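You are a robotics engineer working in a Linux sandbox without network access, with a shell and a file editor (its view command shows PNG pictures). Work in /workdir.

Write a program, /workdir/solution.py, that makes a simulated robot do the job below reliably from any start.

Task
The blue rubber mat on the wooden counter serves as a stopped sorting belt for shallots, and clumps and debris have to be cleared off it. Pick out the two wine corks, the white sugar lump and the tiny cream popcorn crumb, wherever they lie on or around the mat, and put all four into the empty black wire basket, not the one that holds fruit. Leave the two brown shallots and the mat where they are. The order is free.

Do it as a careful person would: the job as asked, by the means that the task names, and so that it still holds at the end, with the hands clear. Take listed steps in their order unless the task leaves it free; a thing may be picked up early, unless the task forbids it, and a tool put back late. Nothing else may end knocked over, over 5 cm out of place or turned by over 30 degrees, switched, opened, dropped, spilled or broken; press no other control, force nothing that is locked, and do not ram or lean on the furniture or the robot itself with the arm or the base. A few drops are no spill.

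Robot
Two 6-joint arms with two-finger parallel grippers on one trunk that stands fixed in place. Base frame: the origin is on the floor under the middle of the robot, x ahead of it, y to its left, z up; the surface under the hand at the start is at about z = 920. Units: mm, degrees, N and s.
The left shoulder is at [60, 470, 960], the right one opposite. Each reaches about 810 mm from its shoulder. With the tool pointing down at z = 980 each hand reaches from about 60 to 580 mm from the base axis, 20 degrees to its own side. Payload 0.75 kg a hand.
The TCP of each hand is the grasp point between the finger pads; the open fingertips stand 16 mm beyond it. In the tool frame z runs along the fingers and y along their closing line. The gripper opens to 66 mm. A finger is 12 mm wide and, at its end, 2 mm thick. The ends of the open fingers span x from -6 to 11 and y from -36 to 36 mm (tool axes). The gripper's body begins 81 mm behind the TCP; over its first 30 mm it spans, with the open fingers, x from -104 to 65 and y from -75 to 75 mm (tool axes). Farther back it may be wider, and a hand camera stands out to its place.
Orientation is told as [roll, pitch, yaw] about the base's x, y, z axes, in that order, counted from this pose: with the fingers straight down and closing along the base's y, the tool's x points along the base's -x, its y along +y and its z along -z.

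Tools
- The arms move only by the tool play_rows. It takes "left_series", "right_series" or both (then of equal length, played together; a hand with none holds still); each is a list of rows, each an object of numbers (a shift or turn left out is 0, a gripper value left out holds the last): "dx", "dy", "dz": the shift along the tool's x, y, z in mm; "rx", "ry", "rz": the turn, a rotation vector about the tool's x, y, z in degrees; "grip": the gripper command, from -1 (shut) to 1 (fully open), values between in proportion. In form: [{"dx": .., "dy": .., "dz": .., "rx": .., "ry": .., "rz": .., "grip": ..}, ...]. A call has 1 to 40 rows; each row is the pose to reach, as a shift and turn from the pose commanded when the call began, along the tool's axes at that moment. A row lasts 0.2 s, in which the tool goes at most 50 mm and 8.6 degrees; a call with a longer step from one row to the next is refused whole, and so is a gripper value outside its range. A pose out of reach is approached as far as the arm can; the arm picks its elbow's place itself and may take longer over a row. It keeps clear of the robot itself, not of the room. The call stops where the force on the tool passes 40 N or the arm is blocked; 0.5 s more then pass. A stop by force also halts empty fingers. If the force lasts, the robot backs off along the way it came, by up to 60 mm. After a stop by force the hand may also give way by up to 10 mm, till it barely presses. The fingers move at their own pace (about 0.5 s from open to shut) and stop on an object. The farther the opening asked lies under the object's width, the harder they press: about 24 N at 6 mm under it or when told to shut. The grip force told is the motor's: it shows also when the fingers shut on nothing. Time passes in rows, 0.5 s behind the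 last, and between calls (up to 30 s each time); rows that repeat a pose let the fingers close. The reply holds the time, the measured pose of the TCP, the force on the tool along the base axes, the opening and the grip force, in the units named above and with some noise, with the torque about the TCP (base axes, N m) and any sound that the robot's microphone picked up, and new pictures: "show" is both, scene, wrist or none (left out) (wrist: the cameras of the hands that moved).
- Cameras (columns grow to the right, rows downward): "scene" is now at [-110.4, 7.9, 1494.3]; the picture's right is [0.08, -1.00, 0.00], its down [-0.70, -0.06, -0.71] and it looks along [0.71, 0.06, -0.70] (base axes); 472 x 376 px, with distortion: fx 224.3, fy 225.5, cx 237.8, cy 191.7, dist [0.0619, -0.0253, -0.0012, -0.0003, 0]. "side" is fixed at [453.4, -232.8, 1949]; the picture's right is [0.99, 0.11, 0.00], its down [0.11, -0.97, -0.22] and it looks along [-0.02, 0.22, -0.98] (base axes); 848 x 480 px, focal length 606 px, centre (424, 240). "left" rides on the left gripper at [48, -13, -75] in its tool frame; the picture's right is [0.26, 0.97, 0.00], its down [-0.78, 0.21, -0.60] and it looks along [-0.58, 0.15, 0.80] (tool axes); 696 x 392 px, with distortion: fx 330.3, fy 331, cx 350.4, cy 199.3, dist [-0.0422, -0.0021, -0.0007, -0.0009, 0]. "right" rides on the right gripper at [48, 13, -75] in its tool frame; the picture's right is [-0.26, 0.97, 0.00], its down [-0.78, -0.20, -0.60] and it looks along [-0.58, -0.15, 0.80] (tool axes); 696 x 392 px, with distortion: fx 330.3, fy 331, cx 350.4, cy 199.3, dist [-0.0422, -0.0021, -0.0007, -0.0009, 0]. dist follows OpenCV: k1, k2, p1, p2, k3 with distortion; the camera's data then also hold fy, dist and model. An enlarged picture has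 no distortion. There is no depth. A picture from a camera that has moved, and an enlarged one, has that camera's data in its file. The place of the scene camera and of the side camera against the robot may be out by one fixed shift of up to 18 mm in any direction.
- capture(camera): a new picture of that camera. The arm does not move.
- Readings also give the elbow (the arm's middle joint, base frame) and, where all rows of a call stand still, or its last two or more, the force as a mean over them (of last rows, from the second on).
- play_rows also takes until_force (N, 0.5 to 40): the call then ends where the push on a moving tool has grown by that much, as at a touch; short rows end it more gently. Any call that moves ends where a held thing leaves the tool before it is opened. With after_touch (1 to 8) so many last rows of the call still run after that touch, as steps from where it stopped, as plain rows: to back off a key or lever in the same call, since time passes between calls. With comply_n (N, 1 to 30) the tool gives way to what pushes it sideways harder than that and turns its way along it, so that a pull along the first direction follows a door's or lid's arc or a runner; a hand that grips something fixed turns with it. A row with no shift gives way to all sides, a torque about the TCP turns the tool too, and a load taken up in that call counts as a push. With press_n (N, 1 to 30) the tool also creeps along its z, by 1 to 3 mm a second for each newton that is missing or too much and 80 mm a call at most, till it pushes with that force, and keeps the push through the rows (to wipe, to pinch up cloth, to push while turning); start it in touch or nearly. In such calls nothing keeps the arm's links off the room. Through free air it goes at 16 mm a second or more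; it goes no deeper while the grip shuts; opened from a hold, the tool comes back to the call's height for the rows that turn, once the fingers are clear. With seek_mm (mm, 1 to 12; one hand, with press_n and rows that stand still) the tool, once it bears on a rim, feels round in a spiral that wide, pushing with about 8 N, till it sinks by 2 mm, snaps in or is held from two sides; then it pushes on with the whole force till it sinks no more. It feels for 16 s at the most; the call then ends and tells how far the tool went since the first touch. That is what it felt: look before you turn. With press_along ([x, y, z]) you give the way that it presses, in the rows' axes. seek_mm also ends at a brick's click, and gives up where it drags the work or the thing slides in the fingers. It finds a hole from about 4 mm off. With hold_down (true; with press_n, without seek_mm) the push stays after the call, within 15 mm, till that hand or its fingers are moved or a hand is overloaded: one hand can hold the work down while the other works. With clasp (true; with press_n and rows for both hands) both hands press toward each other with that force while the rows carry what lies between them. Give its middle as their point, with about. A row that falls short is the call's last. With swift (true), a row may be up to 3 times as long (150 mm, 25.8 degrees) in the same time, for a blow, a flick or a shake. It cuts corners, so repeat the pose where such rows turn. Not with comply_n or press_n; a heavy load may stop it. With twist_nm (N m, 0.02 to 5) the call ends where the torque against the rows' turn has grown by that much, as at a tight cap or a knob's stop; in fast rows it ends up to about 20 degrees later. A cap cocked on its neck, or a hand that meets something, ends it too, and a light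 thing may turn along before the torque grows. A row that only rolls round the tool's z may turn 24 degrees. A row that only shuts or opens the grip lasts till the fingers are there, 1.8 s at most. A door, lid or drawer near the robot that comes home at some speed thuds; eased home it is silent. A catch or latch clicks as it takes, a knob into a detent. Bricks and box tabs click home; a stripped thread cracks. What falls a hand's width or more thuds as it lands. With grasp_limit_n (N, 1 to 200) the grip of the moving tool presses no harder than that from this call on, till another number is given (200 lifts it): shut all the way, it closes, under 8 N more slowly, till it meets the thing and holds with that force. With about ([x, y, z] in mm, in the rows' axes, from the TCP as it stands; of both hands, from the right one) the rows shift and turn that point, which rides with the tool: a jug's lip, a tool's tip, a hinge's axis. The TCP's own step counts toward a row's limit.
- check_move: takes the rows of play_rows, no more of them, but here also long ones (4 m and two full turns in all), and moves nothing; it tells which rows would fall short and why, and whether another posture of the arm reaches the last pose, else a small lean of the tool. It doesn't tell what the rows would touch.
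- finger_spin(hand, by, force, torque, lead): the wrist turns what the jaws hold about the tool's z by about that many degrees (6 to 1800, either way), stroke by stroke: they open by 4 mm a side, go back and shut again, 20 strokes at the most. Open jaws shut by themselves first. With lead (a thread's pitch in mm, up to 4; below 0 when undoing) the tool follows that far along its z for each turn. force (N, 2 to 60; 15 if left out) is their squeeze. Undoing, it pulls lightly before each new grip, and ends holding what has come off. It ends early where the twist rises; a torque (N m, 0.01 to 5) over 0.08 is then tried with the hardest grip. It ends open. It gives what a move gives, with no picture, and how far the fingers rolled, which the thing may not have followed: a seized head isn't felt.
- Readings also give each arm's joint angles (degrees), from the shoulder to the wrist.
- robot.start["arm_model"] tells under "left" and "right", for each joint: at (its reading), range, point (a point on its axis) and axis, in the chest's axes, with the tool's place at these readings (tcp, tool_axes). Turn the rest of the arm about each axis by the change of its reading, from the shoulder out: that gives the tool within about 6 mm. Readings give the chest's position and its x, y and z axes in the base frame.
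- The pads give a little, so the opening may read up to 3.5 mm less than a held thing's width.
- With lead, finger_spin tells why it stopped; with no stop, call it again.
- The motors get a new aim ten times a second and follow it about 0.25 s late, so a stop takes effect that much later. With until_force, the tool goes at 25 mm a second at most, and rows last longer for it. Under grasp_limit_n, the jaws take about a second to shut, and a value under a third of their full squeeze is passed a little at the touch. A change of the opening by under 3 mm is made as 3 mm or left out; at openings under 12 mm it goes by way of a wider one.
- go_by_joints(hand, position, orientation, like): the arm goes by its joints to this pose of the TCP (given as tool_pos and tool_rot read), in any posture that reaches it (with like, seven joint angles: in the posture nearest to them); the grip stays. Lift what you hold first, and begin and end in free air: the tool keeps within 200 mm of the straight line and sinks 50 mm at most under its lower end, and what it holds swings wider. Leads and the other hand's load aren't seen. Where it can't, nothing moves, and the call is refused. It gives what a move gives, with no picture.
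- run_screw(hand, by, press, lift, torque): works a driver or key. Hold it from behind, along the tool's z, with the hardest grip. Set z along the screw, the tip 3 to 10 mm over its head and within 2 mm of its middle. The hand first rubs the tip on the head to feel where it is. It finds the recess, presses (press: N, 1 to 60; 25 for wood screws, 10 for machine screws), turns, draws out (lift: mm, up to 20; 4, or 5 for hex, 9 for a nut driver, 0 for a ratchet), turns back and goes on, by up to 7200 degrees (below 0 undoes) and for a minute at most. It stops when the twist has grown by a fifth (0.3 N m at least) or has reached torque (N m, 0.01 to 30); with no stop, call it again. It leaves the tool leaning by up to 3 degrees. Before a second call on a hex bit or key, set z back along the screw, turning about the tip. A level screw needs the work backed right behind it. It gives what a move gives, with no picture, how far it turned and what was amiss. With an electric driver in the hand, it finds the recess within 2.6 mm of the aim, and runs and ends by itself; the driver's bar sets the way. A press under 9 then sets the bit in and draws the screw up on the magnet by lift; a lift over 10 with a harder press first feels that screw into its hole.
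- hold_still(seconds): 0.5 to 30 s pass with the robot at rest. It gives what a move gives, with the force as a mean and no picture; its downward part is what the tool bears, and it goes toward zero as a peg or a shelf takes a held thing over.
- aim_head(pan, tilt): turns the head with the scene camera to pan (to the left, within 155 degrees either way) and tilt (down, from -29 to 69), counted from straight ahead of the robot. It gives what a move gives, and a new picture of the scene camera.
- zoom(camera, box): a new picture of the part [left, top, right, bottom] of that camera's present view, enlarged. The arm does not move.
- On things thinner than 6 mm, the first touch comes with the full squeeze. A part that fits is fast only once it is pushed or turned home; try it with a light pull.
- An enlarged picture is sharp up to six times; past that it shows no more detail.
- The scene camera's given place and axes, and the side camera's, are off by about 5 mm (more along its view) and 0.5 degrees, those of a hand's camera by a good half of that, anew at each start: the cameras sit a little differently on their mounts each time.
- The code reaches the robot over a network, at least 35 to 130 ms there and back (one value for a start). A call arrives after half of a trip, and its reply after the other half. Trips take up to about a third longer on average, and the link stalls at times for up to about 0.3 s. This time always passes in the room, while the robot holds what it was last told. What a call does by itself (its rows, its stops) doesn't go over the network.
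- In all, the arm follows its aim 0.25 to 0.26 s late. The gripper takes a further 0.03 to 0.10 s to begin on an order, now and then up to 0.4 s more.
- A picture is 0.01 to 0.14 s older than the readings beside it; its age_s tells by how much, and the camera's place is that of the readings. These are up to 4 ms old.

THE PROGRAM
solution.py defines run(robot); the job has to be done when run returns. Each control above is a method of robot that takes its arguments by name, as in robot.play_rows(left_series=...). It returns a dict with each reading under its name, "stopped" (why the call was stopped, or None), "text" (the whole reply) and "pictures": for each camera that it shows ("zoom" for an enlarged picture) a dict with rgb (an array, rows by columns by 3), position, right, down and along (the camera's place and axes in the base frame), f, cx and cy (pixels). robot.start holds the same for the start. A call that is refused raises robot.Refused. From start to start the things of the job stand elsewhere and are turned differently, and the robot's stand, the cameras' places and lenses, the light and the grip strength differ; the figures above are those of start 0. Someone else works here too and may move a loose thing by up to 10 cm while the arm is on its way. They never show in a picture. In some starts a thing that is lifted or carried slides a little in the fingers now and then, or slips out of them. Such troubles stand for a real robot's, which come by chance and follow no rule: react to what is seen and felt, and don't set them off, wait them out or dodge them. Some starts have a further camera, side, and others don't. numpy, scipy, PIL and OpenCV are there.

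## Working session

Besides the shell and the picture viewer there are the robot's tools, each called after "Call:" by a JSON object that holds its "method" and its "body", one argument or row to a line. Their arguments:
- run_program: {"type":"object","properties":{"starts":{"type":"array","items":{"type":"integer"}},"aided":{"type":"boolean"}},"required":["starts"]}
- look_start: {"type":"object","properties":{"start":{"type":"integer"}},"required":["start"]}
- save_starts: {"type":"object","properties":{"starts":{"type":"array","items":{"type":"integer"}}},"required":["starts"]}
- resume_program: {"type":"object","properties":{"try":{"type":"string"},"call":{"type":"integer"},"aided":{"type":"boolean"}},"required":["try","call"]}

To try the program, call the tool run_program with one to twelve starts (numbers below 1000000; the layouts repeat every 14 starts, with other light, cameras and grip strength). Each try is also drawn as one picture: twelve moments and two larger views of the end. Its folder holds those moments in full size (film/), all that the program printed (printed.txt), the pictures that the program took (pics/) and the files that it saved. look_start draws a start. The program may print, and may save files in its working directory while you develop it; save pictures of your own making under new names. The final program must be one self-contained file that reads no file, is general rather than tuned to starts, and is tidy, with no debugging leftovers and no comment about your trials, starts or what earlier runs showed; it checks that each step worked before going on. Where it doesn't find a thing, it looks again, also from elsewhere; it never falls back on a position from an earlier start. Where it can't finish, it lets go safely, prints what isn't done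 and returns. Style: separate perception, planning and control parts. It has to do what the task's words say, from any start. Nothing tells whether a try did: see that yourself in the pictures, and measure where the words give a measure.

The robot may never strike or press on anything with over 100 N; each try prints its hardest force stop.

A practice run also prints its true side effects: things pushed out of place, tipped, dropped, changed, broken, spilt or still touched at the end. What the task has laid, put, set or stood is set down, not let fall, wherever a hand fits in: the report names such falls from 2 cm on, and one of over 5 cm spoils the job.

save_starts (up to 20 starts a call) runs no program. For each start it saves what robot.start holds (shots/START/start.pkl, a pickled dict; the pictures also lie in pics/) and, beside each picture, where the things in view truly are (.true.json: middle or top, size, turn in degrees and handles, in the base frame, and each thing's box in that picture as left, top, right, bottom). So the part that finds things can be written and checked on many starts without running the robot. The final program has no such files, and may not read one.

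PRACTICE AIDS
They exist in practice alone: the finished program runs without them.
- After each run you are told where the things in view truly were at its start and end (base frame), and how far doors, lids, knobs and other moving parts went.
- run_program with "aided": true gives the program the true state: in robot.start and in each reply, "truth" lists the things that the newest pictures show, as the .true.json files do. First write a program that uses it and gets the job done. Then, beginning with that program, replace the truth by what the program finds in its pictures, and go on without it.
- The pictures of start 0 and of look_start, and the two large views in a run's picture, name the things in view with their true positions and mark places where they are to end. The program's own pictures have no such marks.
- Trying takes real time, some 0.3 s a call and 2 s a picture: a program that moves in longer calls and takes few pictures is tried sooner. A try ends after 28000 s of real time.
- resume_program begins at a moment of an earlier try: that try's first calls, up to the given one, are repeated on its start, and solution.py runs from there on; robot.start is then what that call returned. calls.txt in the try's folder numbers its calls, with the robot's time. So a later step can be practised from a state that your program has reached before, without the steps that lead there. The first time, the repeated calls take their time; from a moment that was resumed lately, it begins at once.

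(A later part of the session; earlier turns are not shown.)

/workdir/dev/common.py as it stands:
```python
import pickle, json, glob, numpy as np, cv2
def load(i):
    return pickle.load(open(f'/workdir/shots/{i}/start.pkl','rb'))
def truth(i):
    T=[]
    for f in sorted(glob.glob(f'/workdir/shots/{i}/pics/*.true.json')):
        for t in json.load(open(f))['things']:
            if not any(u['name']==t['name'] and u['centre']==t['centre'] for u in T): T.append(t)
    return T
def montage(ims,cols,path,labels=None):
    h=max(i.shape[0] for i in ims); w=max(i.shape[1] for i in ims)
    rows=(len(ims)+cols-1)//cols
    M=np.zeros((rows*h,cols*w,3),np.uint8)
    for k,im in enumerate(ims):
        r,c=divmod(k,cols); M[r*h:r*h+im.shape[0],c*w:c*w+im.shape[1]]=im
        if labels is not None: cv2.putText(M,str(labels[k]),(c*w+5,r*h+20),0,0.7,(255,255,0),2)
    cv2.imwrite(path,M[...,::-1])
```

View /workdir/view/scenes.png

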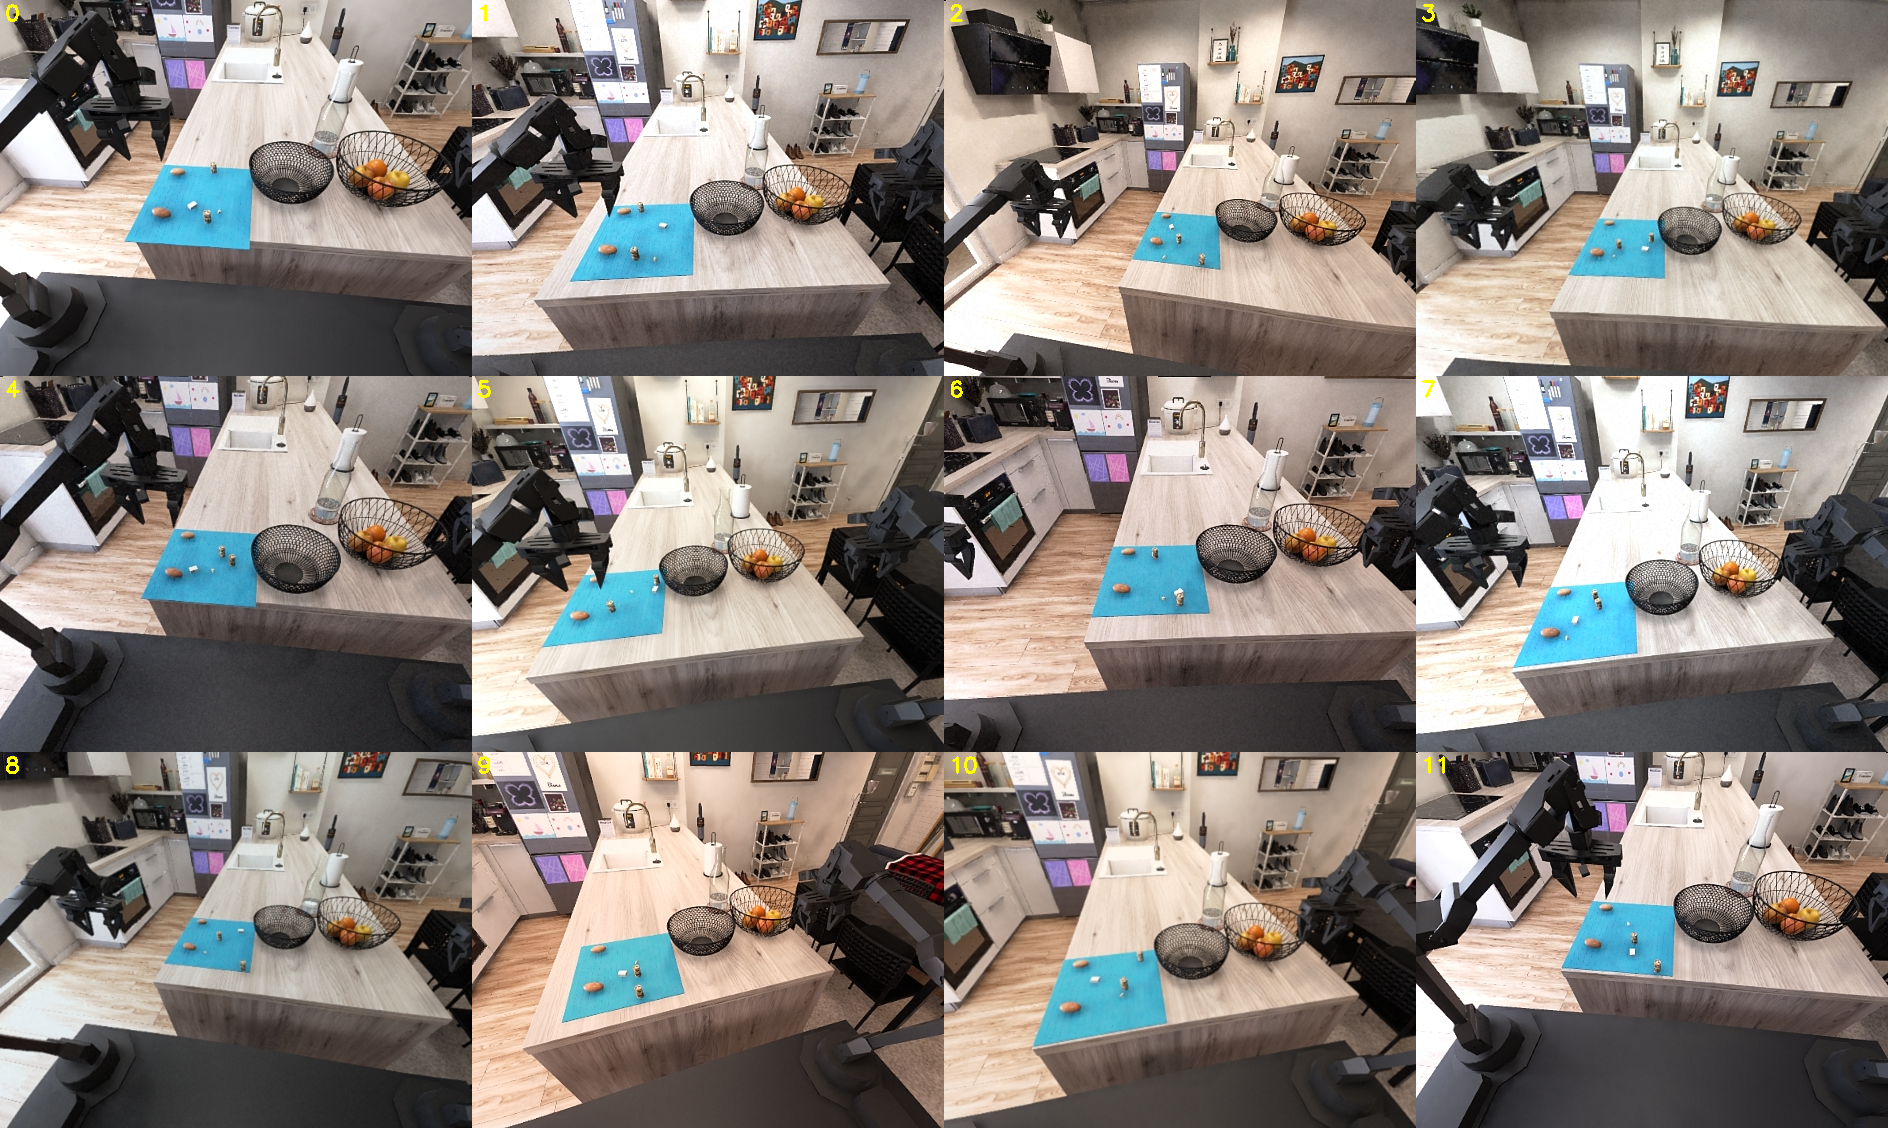

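View /workdir/view/sides.png

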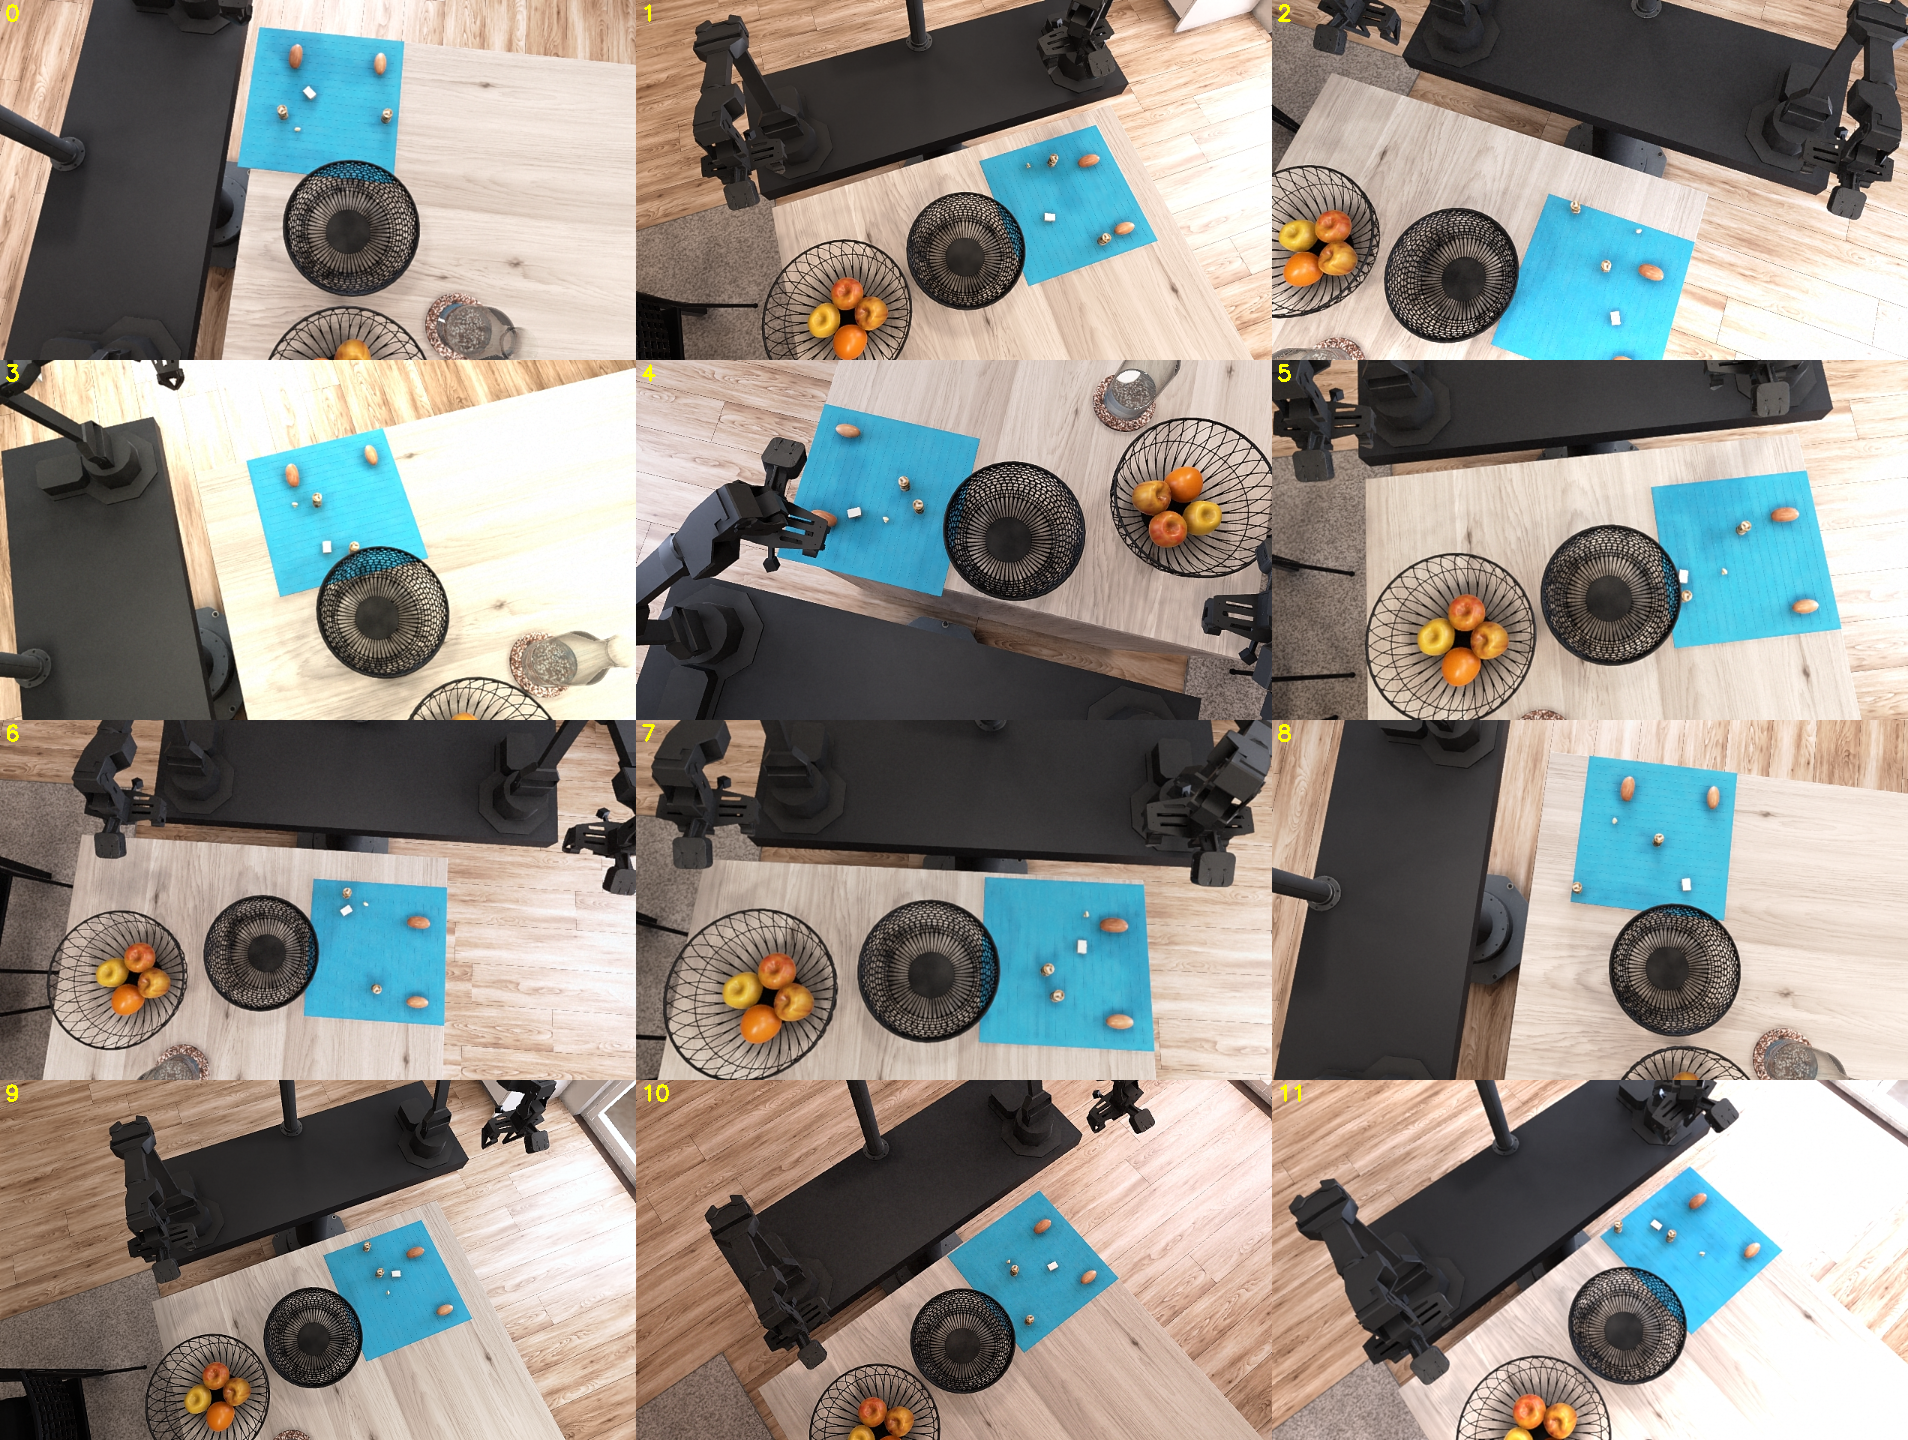

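```bash
cd /workdir && cat > dev/lib0.py <<'E'
import numpy as np, pickle
from scipy.spatial.transform import Rotation as Rot
R0=np.diag([-1.,1,-1])
def rot_of(rpy): return Rot.from_euler('xyz',rpy,degrees=True).as_matrix()@R0
def frame(yaw,lean=0,side=0,spin=0):
    return Rot.from_euler('ZYX',[yaw,-lean,side],degrees=True).as_matrix()@R0@Rot.from_euler('z',spin,degrees=True).as_matrix()
SH={'left':np.array([60,470,960.]),'right':np.array([60,-470,960.])}
def radial(hand,p): d=np.array(p)-SH[hand]; return np.degrees(np.arctan2(d[1],d[0]))
class X:
    def __init__(s,robot):
        s.r=robot; s.last=robot.start; s.log=[]; s.rec('start',robot.start)
    def rec(s,tag,r):
        d={k:v for k,v in r.items() if k!='pictures'}; d['tag']=tag
        d['pictures']={c:dict(p) for c,p in r.get('pictures',{}).items()}
        s.log.append(d)
        if 'left_tool_pos' in r: s.last=r
        return r
    def pose(s,h): return np.array(s.last[h+'_tool_pos'],float),rot_of(s.last[h+'_tool_rot'])
    def rel(s,h,d,w,grip=None,step=35,tag='move',hold=0,**kw):
        n=int(max(1,np.ceil(np.linalg.norm(d)/step),np.ceil(np.linalg.norm(w)/7)))
        rows=[]
        for i in list(range(1,n+1))+[n]*hold:
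            t=i/n; row=dict(zip(('dx','dy','dz','rx','ry','rz'),map(float,np.r_[np.array(d)*t,np.array(w)*t])))
            if grip is not None: row['grip']=grip
            rows.append(row)
        r=s.rec(tag,s.r.play_rows(**{h+'_series':rows},**kw))
        s.log[-1]['cmd']=(h,np.array(d),np.array(w))
        return r
    def goto(s,h,p,R,it=1,**kw):
        for _ in range(it):
            p0,Rm=s.pose(h)
            r=s.rel(h,Rm.T@(np.array(p)-p0),Rot.from_matrix(Rm.T@R).as_rotvec(degrees=True),**kw)
            p1,R1=s.pose(h)
            print(h,'t',r['time'],'err',np.round(p1-p,1),np.round(Rot.from_matrix(R1@R.T).as_rotvec(degrees=True),1),'F',r[h+'_force'],'q',r[h+'_joint angles'],r['stopped'])
        return r
    def cap(s,c,tag='cap'): return s.rec(tag,s.r.capture(camera=c))
    def zoom(s,c,box,tag='zoom'): return s.rec(tag,s.r.zoom(camera=c,box=[int(b) for b in box]))
    def save(s): pickle.dump(s.log,open('log.pkl','wb'))
def proj(pic,P):
    d=np.atleast_2d(P)-pic['position']; z=d@pic['along']; x=d@pic['right']/z; y=d@pic['down']/z
    if 'dist' in pic:
        k1,k2,p1,p2,k3=pic['dist']; r2=x*x+y*y; k=1+k1*r2+k2*r2*r2+k3*r2**3
        x,y=x*k+2*p1*x*y+p2*(r2+2*x*x),y*k+p1*(r2+2*y*y)+2*p2*x*y
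    return np.stack([pic['cx']+pic['f']*x,pic['cy']+pic.get('fy',pic['f'])*y],-1)
def box_at(pic,P,half):
    u,v=proj(pic,P)[0]; h,w=pic['rgb'].shape[:2]; d=np.linalg.norm(np.array(P)-pic['position']); a=half*pic['f']/d
    return [max(0,u-a),max(0,v-a),min(w,u+a),min(h,v+a)]
E
cat dev/lib0.py > solution.py && cat >> solution.py <<'E'
def run(robot):
    x=X(robot)
    r=x.rec('head',robot.aim_head(pan=5,tilt=42)); print(r['text'])
    sc=r['pictures']['scene']; sd=robot.start['pictures']['side']
    r=x.zoom('scene',box_at(sc,[420,175,923],260)); print(r['text'], list(r))
    x.zoom('scene',box_at(sc,[420,150,923],110))
    x.zoom('scene',box_at(sc,[508,-125,970],170))
    x.zoom('side',box_at(sd,[508,-125,970],170))
    # gripper shape seen from the scene camera
    x.rec('head',robot.aim_head(pan=20,tilt=35)); sc=x.last['pictures']['scene']
    P=np.array([300,180,1130.])
    for yaw,lean,spin,g in [(20,0,0,1),(20,0,0,-1),(-70,0,0,-1),(-70,0,0,1),(-160,0,0,0),(-70,60,0,0),(-70,60,90,0)]:
        R=frame(yaw,lean,0,spin)
        r=x.goto('left',P,R,grip=g,hold=2)
        x.zoom('scene',box_at(sc,P-R[:,2]*90,170),tag='grip')
        x.zoom('side',box_at(sd,P-R[:,2]*90,170),tag='grip')
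        x.cap('left',tag='grip')
    print(r['text'])
    x.save()
E
```

```text
(no output)
```

Call:
{"method": "run_program", "body": {
  "starts": [0],
  "aided": true
}}

```text
start 0: the program ran to its end; ended at 22 s after 34 calls; force stops 0; side effects: none; picture: runs/002_start0/film.png
truly, at the start (base frame, mm): wine cork middle [330.0, 129.0, 944.0], turned -112.0 degrees; mesh basket middle [508.0, -125.0, 973.0], turned 87.0 degrees; wine cork middle [569.0, 147.0, 944.0], turned -166.0 degrees; popcorn crumb middle [367.0, 99.0, 928.0], turned 31.0 degrees; sugar lump middle [385.0, 190.0, 929.0], turned 48.0 degrees; apple middle [481.0, -426.0, 956.0], turned -95.0 degrees; shallot middle [341.0, 277.0, 937.0], turned -90.0 degrees; fruit basket middle [530.0, -435.0, 988.0], turned -90.0 degrees; apple middle [522.0, -491.0, 957.0], turned -87.0 degrees; apple middle [539.0, -384.0, 959.0], turned -72.0 degrees; drying mat middle [420.0, 175.0, 921.0], turned -90.0 degrees; orange middle [584.0, -443.0, 961.0], turned -91.0 degrees; shallot middle [544.0, 281.0, 936.0], turned -90.0 degrees
truly, at the end (base frame, mm): wine cork middle [330.0, 129.0, 944.0], turned -112.0 degrees; mesh basket middle [508.0, -125.0, 973.0], turned 87.0 degrees; wine cork middle [569.0, 147.0, 944.0], turned -166.0 degrees; popcorn crumb middle [367.0, 99.0, 928.0], turned 31.0 degrees; sugar lump middle [385.0, 190.0, 929.0], turned 48.0 degrees; shallot middle [341.0, 277.0, 937.0], turned -90.0 degrees; drying mat middle [420.0, 175.0, 921.0], turned -90.0 degrees; apple middle [481.0, -426.0, 956.0], turned -95.0 degrees; fruit basket middle [530.0, -435.0, 988.0], turned -90.0 degrees; apple middle [522.0, -491.0, 957.0], turned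 -87.0 degrees; apple middle [539.0, -384.0, 959.0], turned -72.0 degrees; shallot middle [544.0, 281.0, 936.0], turned -90.0 degrees; orange middle [584.0, -443.0, 961.0], turned -91.0 degrees
eft_tool_pos: [273.0, 225.5, 1213.1]
left_tool_rot: [0.2, 0.5, 0.0]
left_force: [0.8, -2.0, 2.4]
left_torque: [0.28, 0.12, 0.06]
left_gripper_width: 66.0
left_grasp_force: 0.1
left_joint angles: [48.8, 1.8, 0.0, 57.1, 0.3, 121.6, 48.9]
left_elbow: [105.1, 417.9, 1257.9]
right_tool_pos: [300.3, -470.0, 1158.6]
right_tool_rot: [0.1, 0.3, -0.2]
right_force: [-0.8, 0.9, -1.7]
right_torque: [-0.06, -0.29, -0.02]
right_gripper_width: 66.0
right_grasp_force: 0.1
right_joint angles: [-0.1, -19.3, 0.0, 90.7, 0.1, 108.9, 0.1]
right_elbow: [17.0, -470.0, 1262.8]
chest position: [0.1, 0.0, 960.0]
chest axes: [[1.0, 0.0, 0.0], [0.0, 1.0, 0.0], [0.0, 0.0, 1.0]]
head pan, tilt: [5.0, 41.9]
2.61 times; it has an f, cx and cy of its own ['stopped', 'text', '2.61 times; it has an f, cx and cy of its own', 'truth', 'pictures']
left t 4.1 err [-0.9  1.8  5.4] [-0.3 -0.3 -0.3] F [1.8, -2.9, 9.4] q [50.3, 4.7, 0.0, 69.6, 0.0, 105.2, 70.0] None
left t 5.4 err [-0.3 -0.3  0.1] [-0.2 -0.2  0.2] F [2.4, -2.9, 8.6] q [50.5, 5.0, 0.0, 70.3, 0.0, 104.5, 70.7] None
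left t 9.1 err [ 0.1 -0.3 -3.2] [0.4 0.1 0.2] F [-2.7, 2.6, -0.7] q [50.5, 5.4, 0.0, 70.4, -0.2, 104.6, -19.3] None
left t 10.4 err [ 0.  -0.4 -3.2] [ 0.3  0.3 -0.2] F [-6.6, 6.7, -7.7] q [50.4, 5.4, 0.0, 70.4, 0.0, 104.6, -19.8] None
left t 14.1 err [ 0.4 -0.8 -1.6] [0.2 0.2 0.4] F [0.0, -1.1, -0.1] q [50.4, 5.4, 0.0, 70.1, -0.1, 104.7, -109.3] None
left t 18.2 err [ 2.7  0.  -0.1] [ 0.2  0.  -0.5] F [10.4, -5.1, 6.2] q [34.5, -25.2, 0.0, 120.2, 49.0, 42.3, -60.6] None
left t 21.9 err [-0.2 -0.8  0.1] [-0.5  0.6  0.3] F [10.3, -4.8, 6.0] q [35.2, -25.9, 0.0, 121.0, 49.0, 41.0, -149.2] None
time: 21.9
left_tool_pos: [299.8, 179.2, 1130.1]
left_tool_rot: [60.3, -0.7, -159.7]
left_force: [10.3, -4.8, 6.0]
left_mean force: [10.72, -5.73, 6.51]
left_torque: [0.05, 0.26, -0.26]
left_gripper_width: 32.8
left_grasp_force: 0.0
left_joint angles: [35.2, -25.9, 0.0, 121.0, 49.0, 41.0, -149.2]
left_elbow: [-3.0, 514.9, 1256.0]
right_tool_pos: [300.2, -470.0, 1159.0]
right_tool_rot: [0.1, 0.4, -0.2]
right_force: [-1.1, -0.5, -1.3]
right_mean force: [-1.56, -0.57, -1.44]
right_torque: [-0.04, -0.06, -0.04]
right_gripper_width: 66.0
right_grasp_force: 0.1
right_joint angles: [-0.1, -19.3, 0.0, 90.6, 0.1, 109.1, 0.1]
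right_elbow: [17.0, -470.0, 1262.8]
left joints allow a turn about the tool's z of: [20.0, -320.0]
chest position: [0.1, 0.0, 960.0]
chest axes: [[1.0, 0.0, 0.0], [0.0, 1.0, 0.0], [0.0, 0.0, 1.0]]
head pan, tilt: [20.0, 35.0]
```

```bash
cd /workdir && ls runs/002_start0 runs/002_start0/pics | head -80; cat runs/002_start0/calls.txt | head -20; cd dev; python3 -c "
from common import *
L=pickle.load(open('../runs/002_start0/log.pkl','rb'))
for i,d in enumerate(L):
    print(i,d['tag'],{c:(p['rgb'].shape,p['f'],p['cx'],p['cy']) for c,p in d['pictures'].items()})
montage([L[i]['pictures']['zoom']['rgb'] for i in (2,3,4,5)],2,'../view/a.png')
"
```

```text
runs/002_start0:
calls.txt
film
film.png
log.pkl
pics
printed.txt
solution.py

runs/002_start0/pics:
000_left.json
000_left.png
000_right.json
000_right.png
000_scene.json
000_scene.png
000_side.json
000_side.png
001_scene.json
001_scene.png
002_zoom.json
002_zoom.png
003_zoom.json
003_zoom.png
004_zoom.json
004_zoom.png
005_zoom.json
005_zoom.png
006_scene.json
006_scene.png
008_zoom.json
008_zoom.png
009_zoom.json
009_zoom.png
010_left.json
010_left.png
012_zoom.json
012_zoom.png
013_zoom.json
013_zoom.png
014_left.json
014_left.png
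017_zoom.json
017_zoom.png
018_zoom.json
018_zoom.png
019_left.json
019_left.png
021_zoom.json
021_zoom.png
022_zoom.json
022_zoom.png
023_left.json
023_left.png
026_zoom.json
026_zoom.png
027_zoom.json
027_zoom.png
028_left.json
028_left.png
030_zoom.json
030_zoom.png
031_zoom.json
031_zoom.png
032_left.json
032_left.png
035_zoom.json
035_zoom.png
036_zoom.json
036_zoom.png
037_left.json
037_left.png
1 1.1 s aim_head
2 1.2 s zoom
3 1.2 s zoom
4 1.3 s zoom
5 1.3 s zoom
6 2.5 s aim_head
7 4.1 s play_rows
8 4.1 s zoom
9 4.2 s zoom
10 4.2 s capture
11 5.4 s play_rows
12 5.5 s zoom
13 5.5 s zoom
14 5.5 s capture
15 9.1 s play_rows
16 9.1 s zoom
17 9.2 s zoom
18 9.2 s capture
19 10.4 s play_rows
20 10.4 s zoom
0 start {'scene': ((376, 472, 3), 224.3, 237.8, 191.7), 'right': ((392, 696, 3), 330.3, 350.4, 199.3), 'left': ((392, 696, 3), 330.3, 350.4, 199.3), 'side': ((480, 848, 3), 605.8, 424.0, 240.0)}
1 head {'scene': ((376, 472, 3), 224.3, 237.8, 191.7)}
2 zoom {'zoom': ((376, 472, 3), 585.9, 325.0, 138.7)}
3 zoom {'zoom': ((376, 472, 3), 1370.5, 404.9, 71.2)}
4 zoom {'zoom': ((376, 472, 3), 915.6, 24.9, 200.8)}
5 zoom {'zoom': ((480, 848, 3), 1391.3, 331.0, 73.5)}
6 head {'scene': ((376, 472, 3), 224.3, 237.8, 191.7)}
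7 move {}
8 grip {'zoom': ((376, 472, 3), 584.9, 232.9, 199.9)}
9 grip {'zoom': ((480, 848, 3), 1720.6, 656.9, 681.7)}
10 grip {'left': ((392, 696, 3), 330.3, 350.4, 199.3)}
11 move {}
12 grip {'zoom': ((376, 472, 3), 584.9, 232.9, 199.9)}
13 grip {'zoom': ((480, 848, 3), 1720.6, 656.9, 681.7)}
14 grip {'left': ((392, 696, 3), 330.3, 350.4, 199.3)}
15 move {}
16 grip {'zoom': ((376, 472, 3), 584.9, 232.9, 199.9)}
17 grip {'zoom': ((480, 848, 3), 1720.6, 656.9, 681.7)}
18 grip {'left': ((392, 696, 3), 330.3, 350.4, 199.3)}
19 move {}
20 grip {'zoom': ((376, 472, 3), 584.9, 232.9, 199.9)}
21 grip {'zoom': ((480, 848, 3), 1720.6, 656.9, 681.7)}
22 grip {'left': ((392, 696, 3), 330.3, 350.4, 199.3)}
23 move {}
24 grip {'zoom': ((376, 472, 3), 584.9, 232.9, 199.9)}
25 grip {'zoom': ((480, 848, 3), 1720.6, 656.9, 681.7)}
26 grip {'left': ((392, 696, 3), 330.3, 350.4, 199.3)}
27 move {}
28 grip {'zoom': ((376, 472, 3), 619.2, 319.5, 157.4)}
29 grip {'zoom': ((480, 848, 3), 2289.6, 758.5, 907.1)}
30 grip {'left': ((392, 696, 3), 330.3, 350.4, 199.3)}
31 move {}
32 grip {'zoom': ((376, 472, 3), 619.2, 319.5, 157.4)}
33 grip {'zoom': ((480, 848, 3), 2289.6, 758.5, 907.1)}
34 grip {'left': ((392, 696, 3), 330.3, 350.4, 199.3)}
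```

View /workdir/view/a.png

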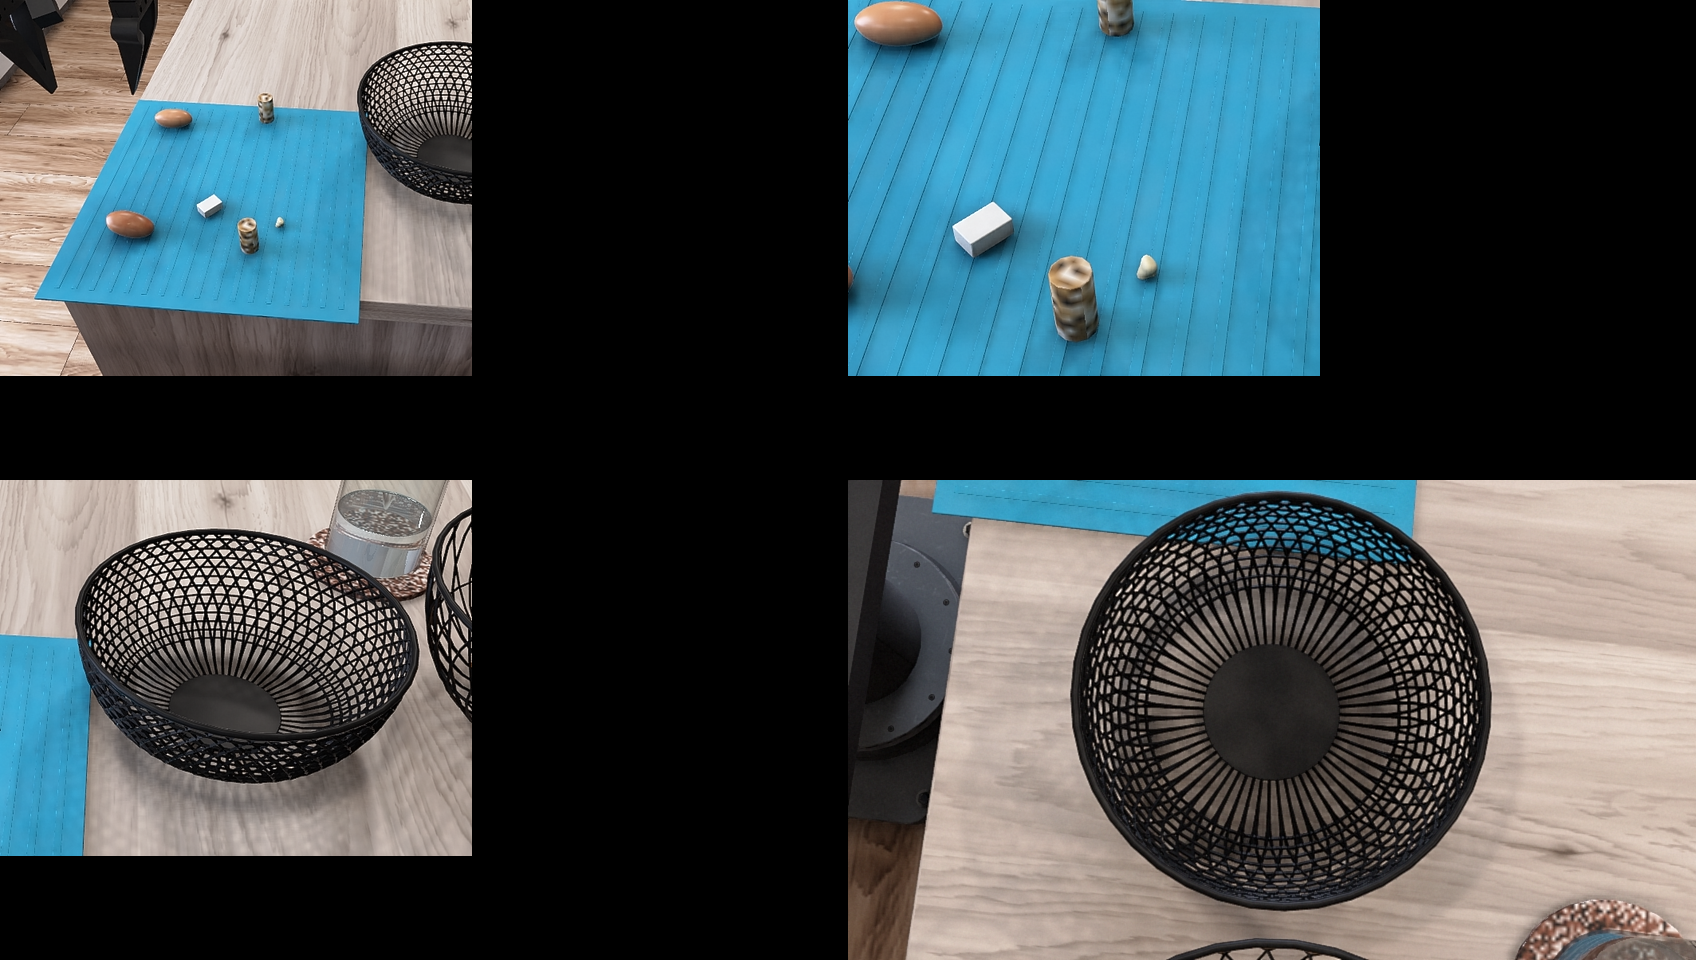

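```bash
cd /workdir/dev; python3 -c "
from common import *
L=pickle.load(open('../runs/002_start0/log.pkl','rb'))
def g(im): return (255*(im/255.)**0.5).astype(np.uint8)
montage([g(L[i]['pictures']['zoom']['rgb']) for i in (8,12,16,20,24,28,32)],4,'../view/a.png')
montage([g(L[i]['pictures']['left']['rgb']) for i in (10,14,18,22,26,30)],3,'../view/b.png')
"
```

```text
(no output)
```

View /workdir/view/a.png

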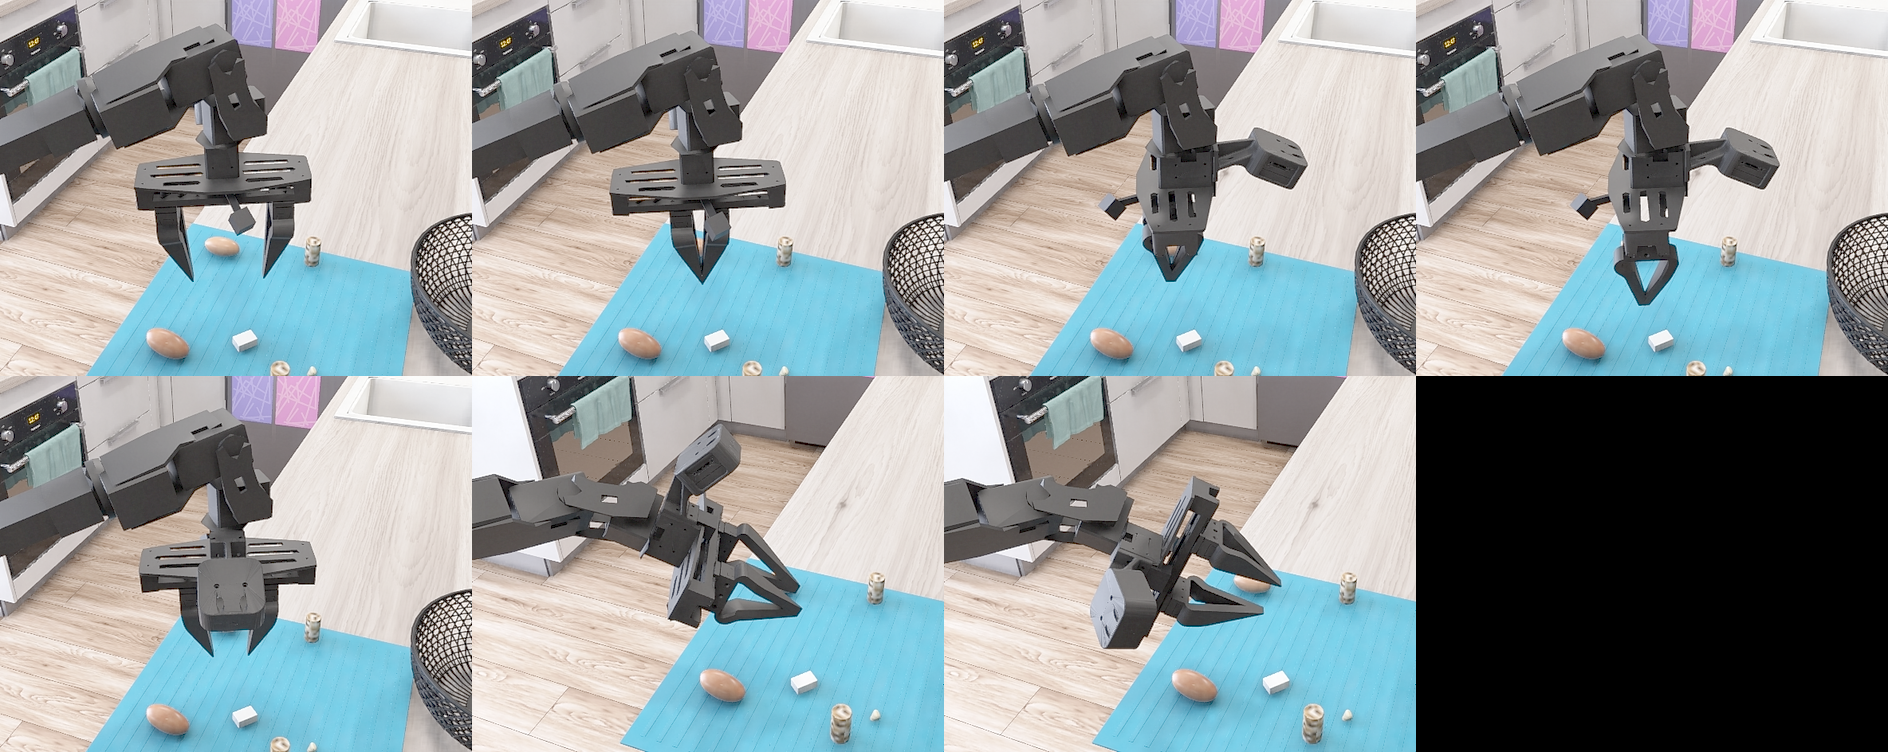

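View /workdir/view/b.png

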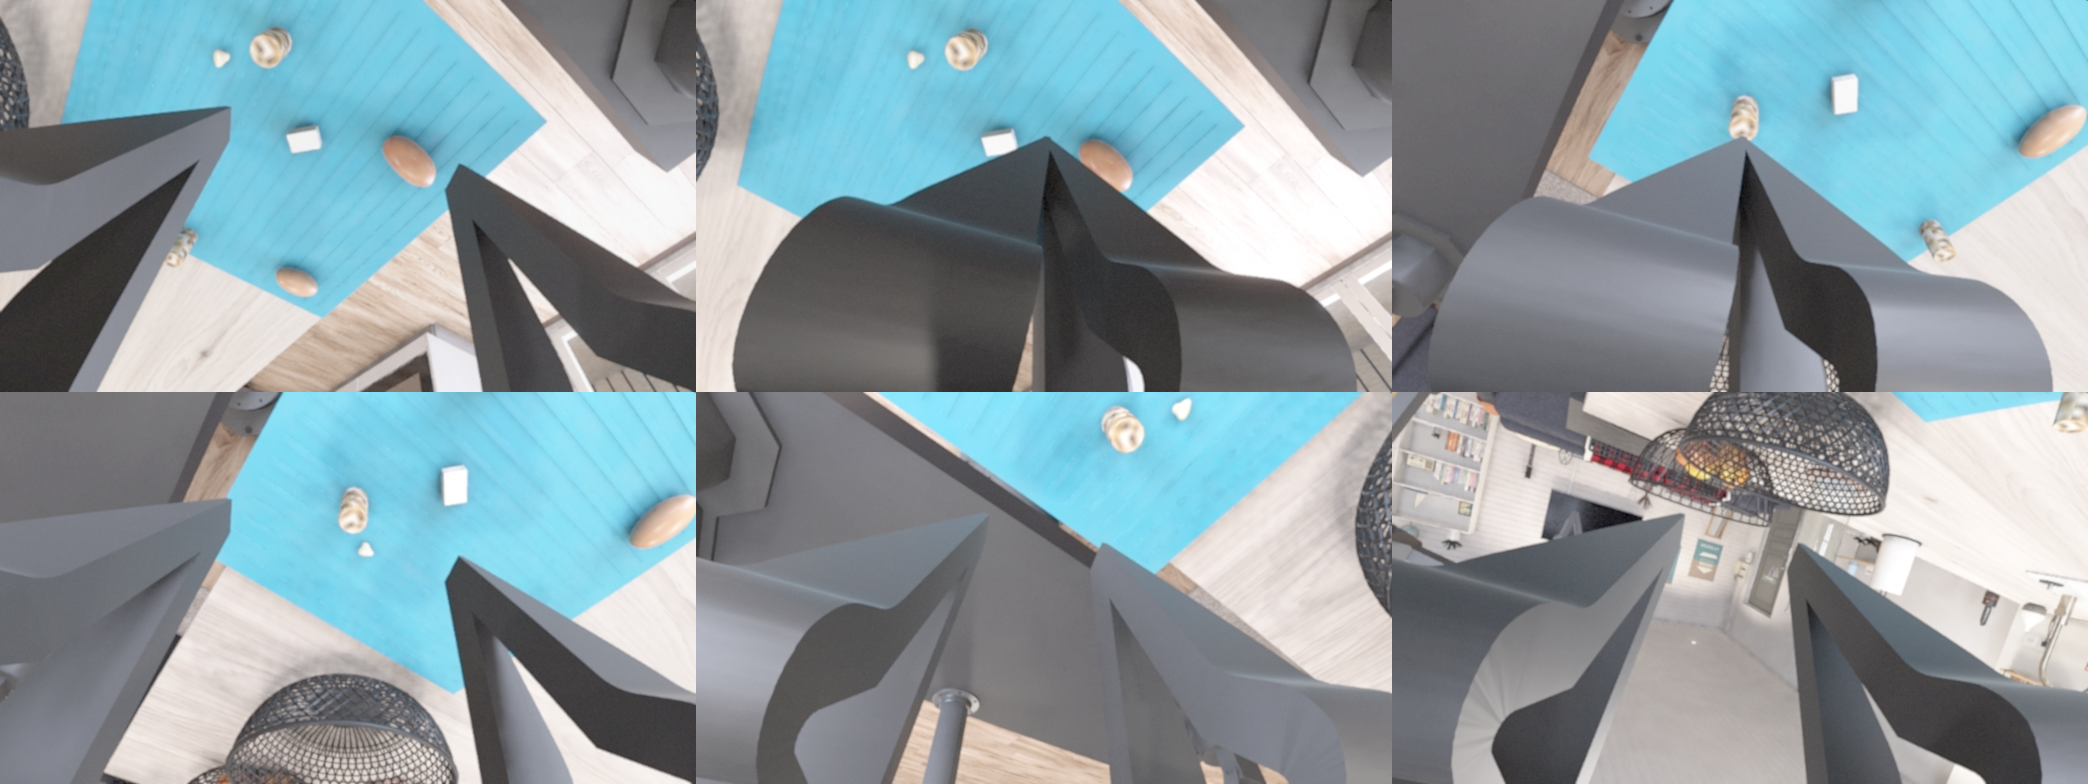

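```bash
cd /workdir && cat dev/lib0.py > solution.py && cat >> solution.py <<'E'
def run(robot):
    x=X(robot)
    P=np.array([330,200,1130.])
    x.rec('head',robot.aim_head(pan=22,tilt=36)); sc=x.last['pictures']['scene']
    c=P+np.array([-30,30,40.])
    los=c-sc['position']; los/=np.linalg.norm(los)
    z=np.cross(los,[0,0,1.]); z/=np.linalg.norm(z)   # to the right
    dn=np.cross(los,z)
    z=0.8*z+0.6*dn
    def fr(ax):
        if ax=='y': y=los; xx=np.cross(y,z)
        if ax=='x': xx=-los; y=np.cross(z,xx)
        return np.stack([xx,y,z],1)
    for ax,g in [('y',-1),('x',-1),('x',1)]:
        R=fr(ax); p=c+z*60
        r=x.goto('left',p,R,grip=g,hold=2,it=2)
        x.zoom('scene',box_at(sc,p-z*90,150),tag='grip'+ax)
        x.zoom('scene',box_at(sc,p-z*30,75),tag='grip'+ax)
        x.zoom('scene',box_at(sc,p-z*140,75),tag='grip'+ax)
        x.cap('left')
    # basket from the side, right hand
    x.goto('right',np.array([260,-380,1130.]),frame(40,20))
    x.goto('right',np.array([270,-320,1020.]),frame(40,50),it=2)
    r=x.cap('right','basket')
    x.goto('right',np.array([270,-320,1150.]),frame(40,30))
    r=x.cap('right','basket')
    x.goto('right',np.array([450,-160,1150.]),frame(40,10))
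    r=x.cap('right','basket')
    x.goto('right',np.array([500,-130,1060.]),frame(40,20))
    r=x.cap('right','basket')
    x.save()
E
```

```text
(no output)
```

Call:
{"method": "run_program", "body": {
  "starts": [0],
  "aided": true
}}

```text
start 0: the program ran to its end; ended at 23 s after 29 calls; force stops 0; side effects: none; picture: runs/003_start0/film.png
truly, at the start (base frame, mm): wine cork middle [330.0, 129.0, 944.0], turned -112.0 degrees; mesh basket middle [508.0, -125.0, 973.0], turned 87.0 degrees; wine cork middle [569.0, 147.0, 944.0], turned -166.0 degrees; popcorn crumb middle [367.0, 99.0, 928.0], turned 31.0 degrees; sugar lump middle [385.0, 190.0, 929.0], turned 48.0 degrees; apple middle [481.0, -426.0, 956.0], turned -95.0 degrees; shallot middle [341.0, 277.0, 937.0], turned -90.0 degrees; fruit basket middle [530.0, -435.0, 988.0], turned -90.0 degrees; apple middle [522.0, -491.0, 957.0], turned -87.0 degrees; apple middle [539.0, -384.0, 959.0], turned -72.0 degrees; drying mat middle [420.0, 175.0, 921.0], turned -90.0 degrees; orange middle [584.0, -443.0, 961.0], turned -91.0 degrees; shallot middle [544.0, 281.0, 936.0], turned -90.0 degrees
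truly, at the end (base frame, mm): wine cork middle [330.0, 129.0, 944.0], turned -112.0 degrees; mesh basket middle [508.0, -125.0, 973.0], turned 87.0 degrees; wine cork middle [569.0, 147.0, 944.0], turned -166.0 degrees; popcorn crumb middle [367.0, 99.0, 928.0], turned 31.0 degrees; sugar lump middle [385.0, 190.0, 929.0], turned 48.0 degrees; shallot middle [341.0, 277.0, 937.0], turned -90.0 degrees; drying mat middle [420.0, 175.0, 921.0], turned -90.0 degrees; apple middle [539.0, -384.0, 959.0], turned -72.0 degrees; apple middle [481.0, -426.0, 956.0], turned -95.0 degrees; glass carafe middle [760.0, -300.0, 1077.0], turned -90.0 degrees; fruit basket middle [530.0, -435.0, 988.0], turned -90.0 degrees; shallot middle [544.0, 281.0, 936.0], turned -90.0 degrees; cork mat middle [760.0, -300.0, 923.0], turned -90.0 degrees; orange middle [584.0, -443.0, 961.0], turned -91.0 degrees
left t 4.4 err [-2.4  1.4  4.5] [-0.3 -0.8 -0.3] F [1.1, -0.9, 7.2] q [26.1, -18.1, 0.0, 112.5, 60.5, 64.3, -38.3] None
left t 5.6 err [ 1.7  0.5 -0.9] [-0.  -0.   0.3] F [-2.0, 0.5, 2.7] q [26.0, -17.3, 0.0, 112.6, 60.5, 63.9, -38.1] None
left t 9.3 err [-0.3 -0.6 -2.3] [ 0.3  0.3 -0.3] F [-1.4, 1.7, 0.3] q [26.3, -17.1, 0.0, 112.6, 60.4, 64.1, 51.9] None
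left t 10.5 err [-0.2 -0.7 -2.2] [ 0.3  0.3 -0.2] F [1.5, -0.1, 1.8] q [26.3, -17.1, 0.0, 112.6, 60.4, 64.1, 52.0] None
left t 11.8 err [ 1.1 -0.5 -1.8] [0.  0.4 0.3] F [7.1, -3.4, 3.7] q [26.2, -17.2, 0.0, 112.7, 60.7, 63.9, 52.1] None
left t 12.9 err [ 0.9  0.7 -1.7] [ 0.1  0.  -0.1] F [-0.4, -2.3, -2.9] q [25.9, -17.2, 0.0, 112.7, 60.7, 64.3, 51.4] None
right t 15.3 err [ 2.5 -0.8 -1. ] [-0.5  0.3 -0.3] F [8.4, 2.5, 9.2] q [17.4, -36.6, 0.0, 110.9, 7.1, 87.5, -21.5] None
right t 16.8 err [-1.2  1.3  0.6] [-0.3  0.3  0.2] F [9.4, 4.7, 4.3] q [29.8, -49.3, 0.0, 149.0, 15.1, 32.1, -19.8] None
right t 17.6 err [-0.4  1.3 -0.5] [ 0.3 -0.3  0.5] F [6.3, 5.7, 5.4] q [29.0, -49.4, 0.0, 149.6, 17.1, 31.2, -22.1] None
right t 19.0 err [-3.5 -3.1 -1.6] [ 0.3 -0.6 -0.7] F [-5.3, -5.0, -8.8] q [33.0, -37.6, 0.0, 110.9, 3.2, 76.2, -6.3] None
right t 21.3 err [ 0.1  0.2 -0.7] [-0.5  0.4  0.3] F [-10.8, -9.6, -8.4] q [38.4, 36.1, 0.0, 17.3, 0.2, 117.2, -1.8] None
right t 22.8 err [-2.5  1.8 -9.4] [-1.   1.1 -0.1] F [1.4, 2.6, -0.5] q [37.7, 28.4, 0.0, 53.0, 0.7, 80.0, -2.3] None
```

```bash
cd /workdir/dev; cat > geo.py <<'E'
from common import *
from lib0 import *
L=pickle.load(open('../runs/003_start0/log.pkl','rb'))
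def g(im): return (255*(im/255.)**0.5).astype(np.uint8)
out=[]
last=None
for i,d in enumerate(L):
    if 'left_tool_pos' in d: last=d
    if d['tag'].startswith('grip') and not L[i-1]['tag'].startswith('grip'):
        pic=d['pictures']['zoom']; p=np.array(last['left_tool_pos']); R=rot_of(last['left_tool_rot'])
        ax=0 if d['tag']=='gripy' else 1
        s=3.5
        zz,aa=np.meshgrid(np.arange(-230,40,1/s),np.arange(-125,100,1/s))
        P=p+zz.reshape(-1,1)*R[:,2]+aa.reshape(-1,1)*R[:,ax]
        uv=proj(pic,P).astype(np.float32).reshape(*zz.shape,2)
        im=g(cv2.remap(pic['rgb'],uv[...,0],uv[...,1],cv2.INTER_CUBIC))
        for j in (1,2):
            pic=L[i+j]['pictures']['zoom']; uv=proj(pic,P).astype(np.float32).reshape(*zz.shape,2)
            m=(uv[...,0]>1)&(uv[...,0]<470)&(uv[...,1]>1)&(uv[...,1]<374)
            im[m]=g(cv2.remap(pic['rgb'],uv[...,0],uv[...,1],cv2.INTER_CUBIC))[m]
        for v in range(-220,40,20):
            u=int((v+230)*s); cv2.line(im,(u,0),(u,im.shape[0]),(255,0,0) if v else (0,255,0),1); cv2.putText(im,str(v),(u+2,12),0,.45,(255,255,0),1)
        for v in range(-120,100,20):
            u=int((v+125)*s); cv2.line(im,(0,u),(im.shape[1],u),(255,0,0) if v else (0,255,0),1); cv2.putText(im,str(v),(2,u-2),0,.45,(255,255,0),1)
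        out.append(im)
montage(out,2,'../view/a.png')
montage([d['pictures']['right']['rgb'] for d in L if d['tag']=='basket'],2,'../view/b.png')
E
python3 geo.py
```

```text
(no output)
```

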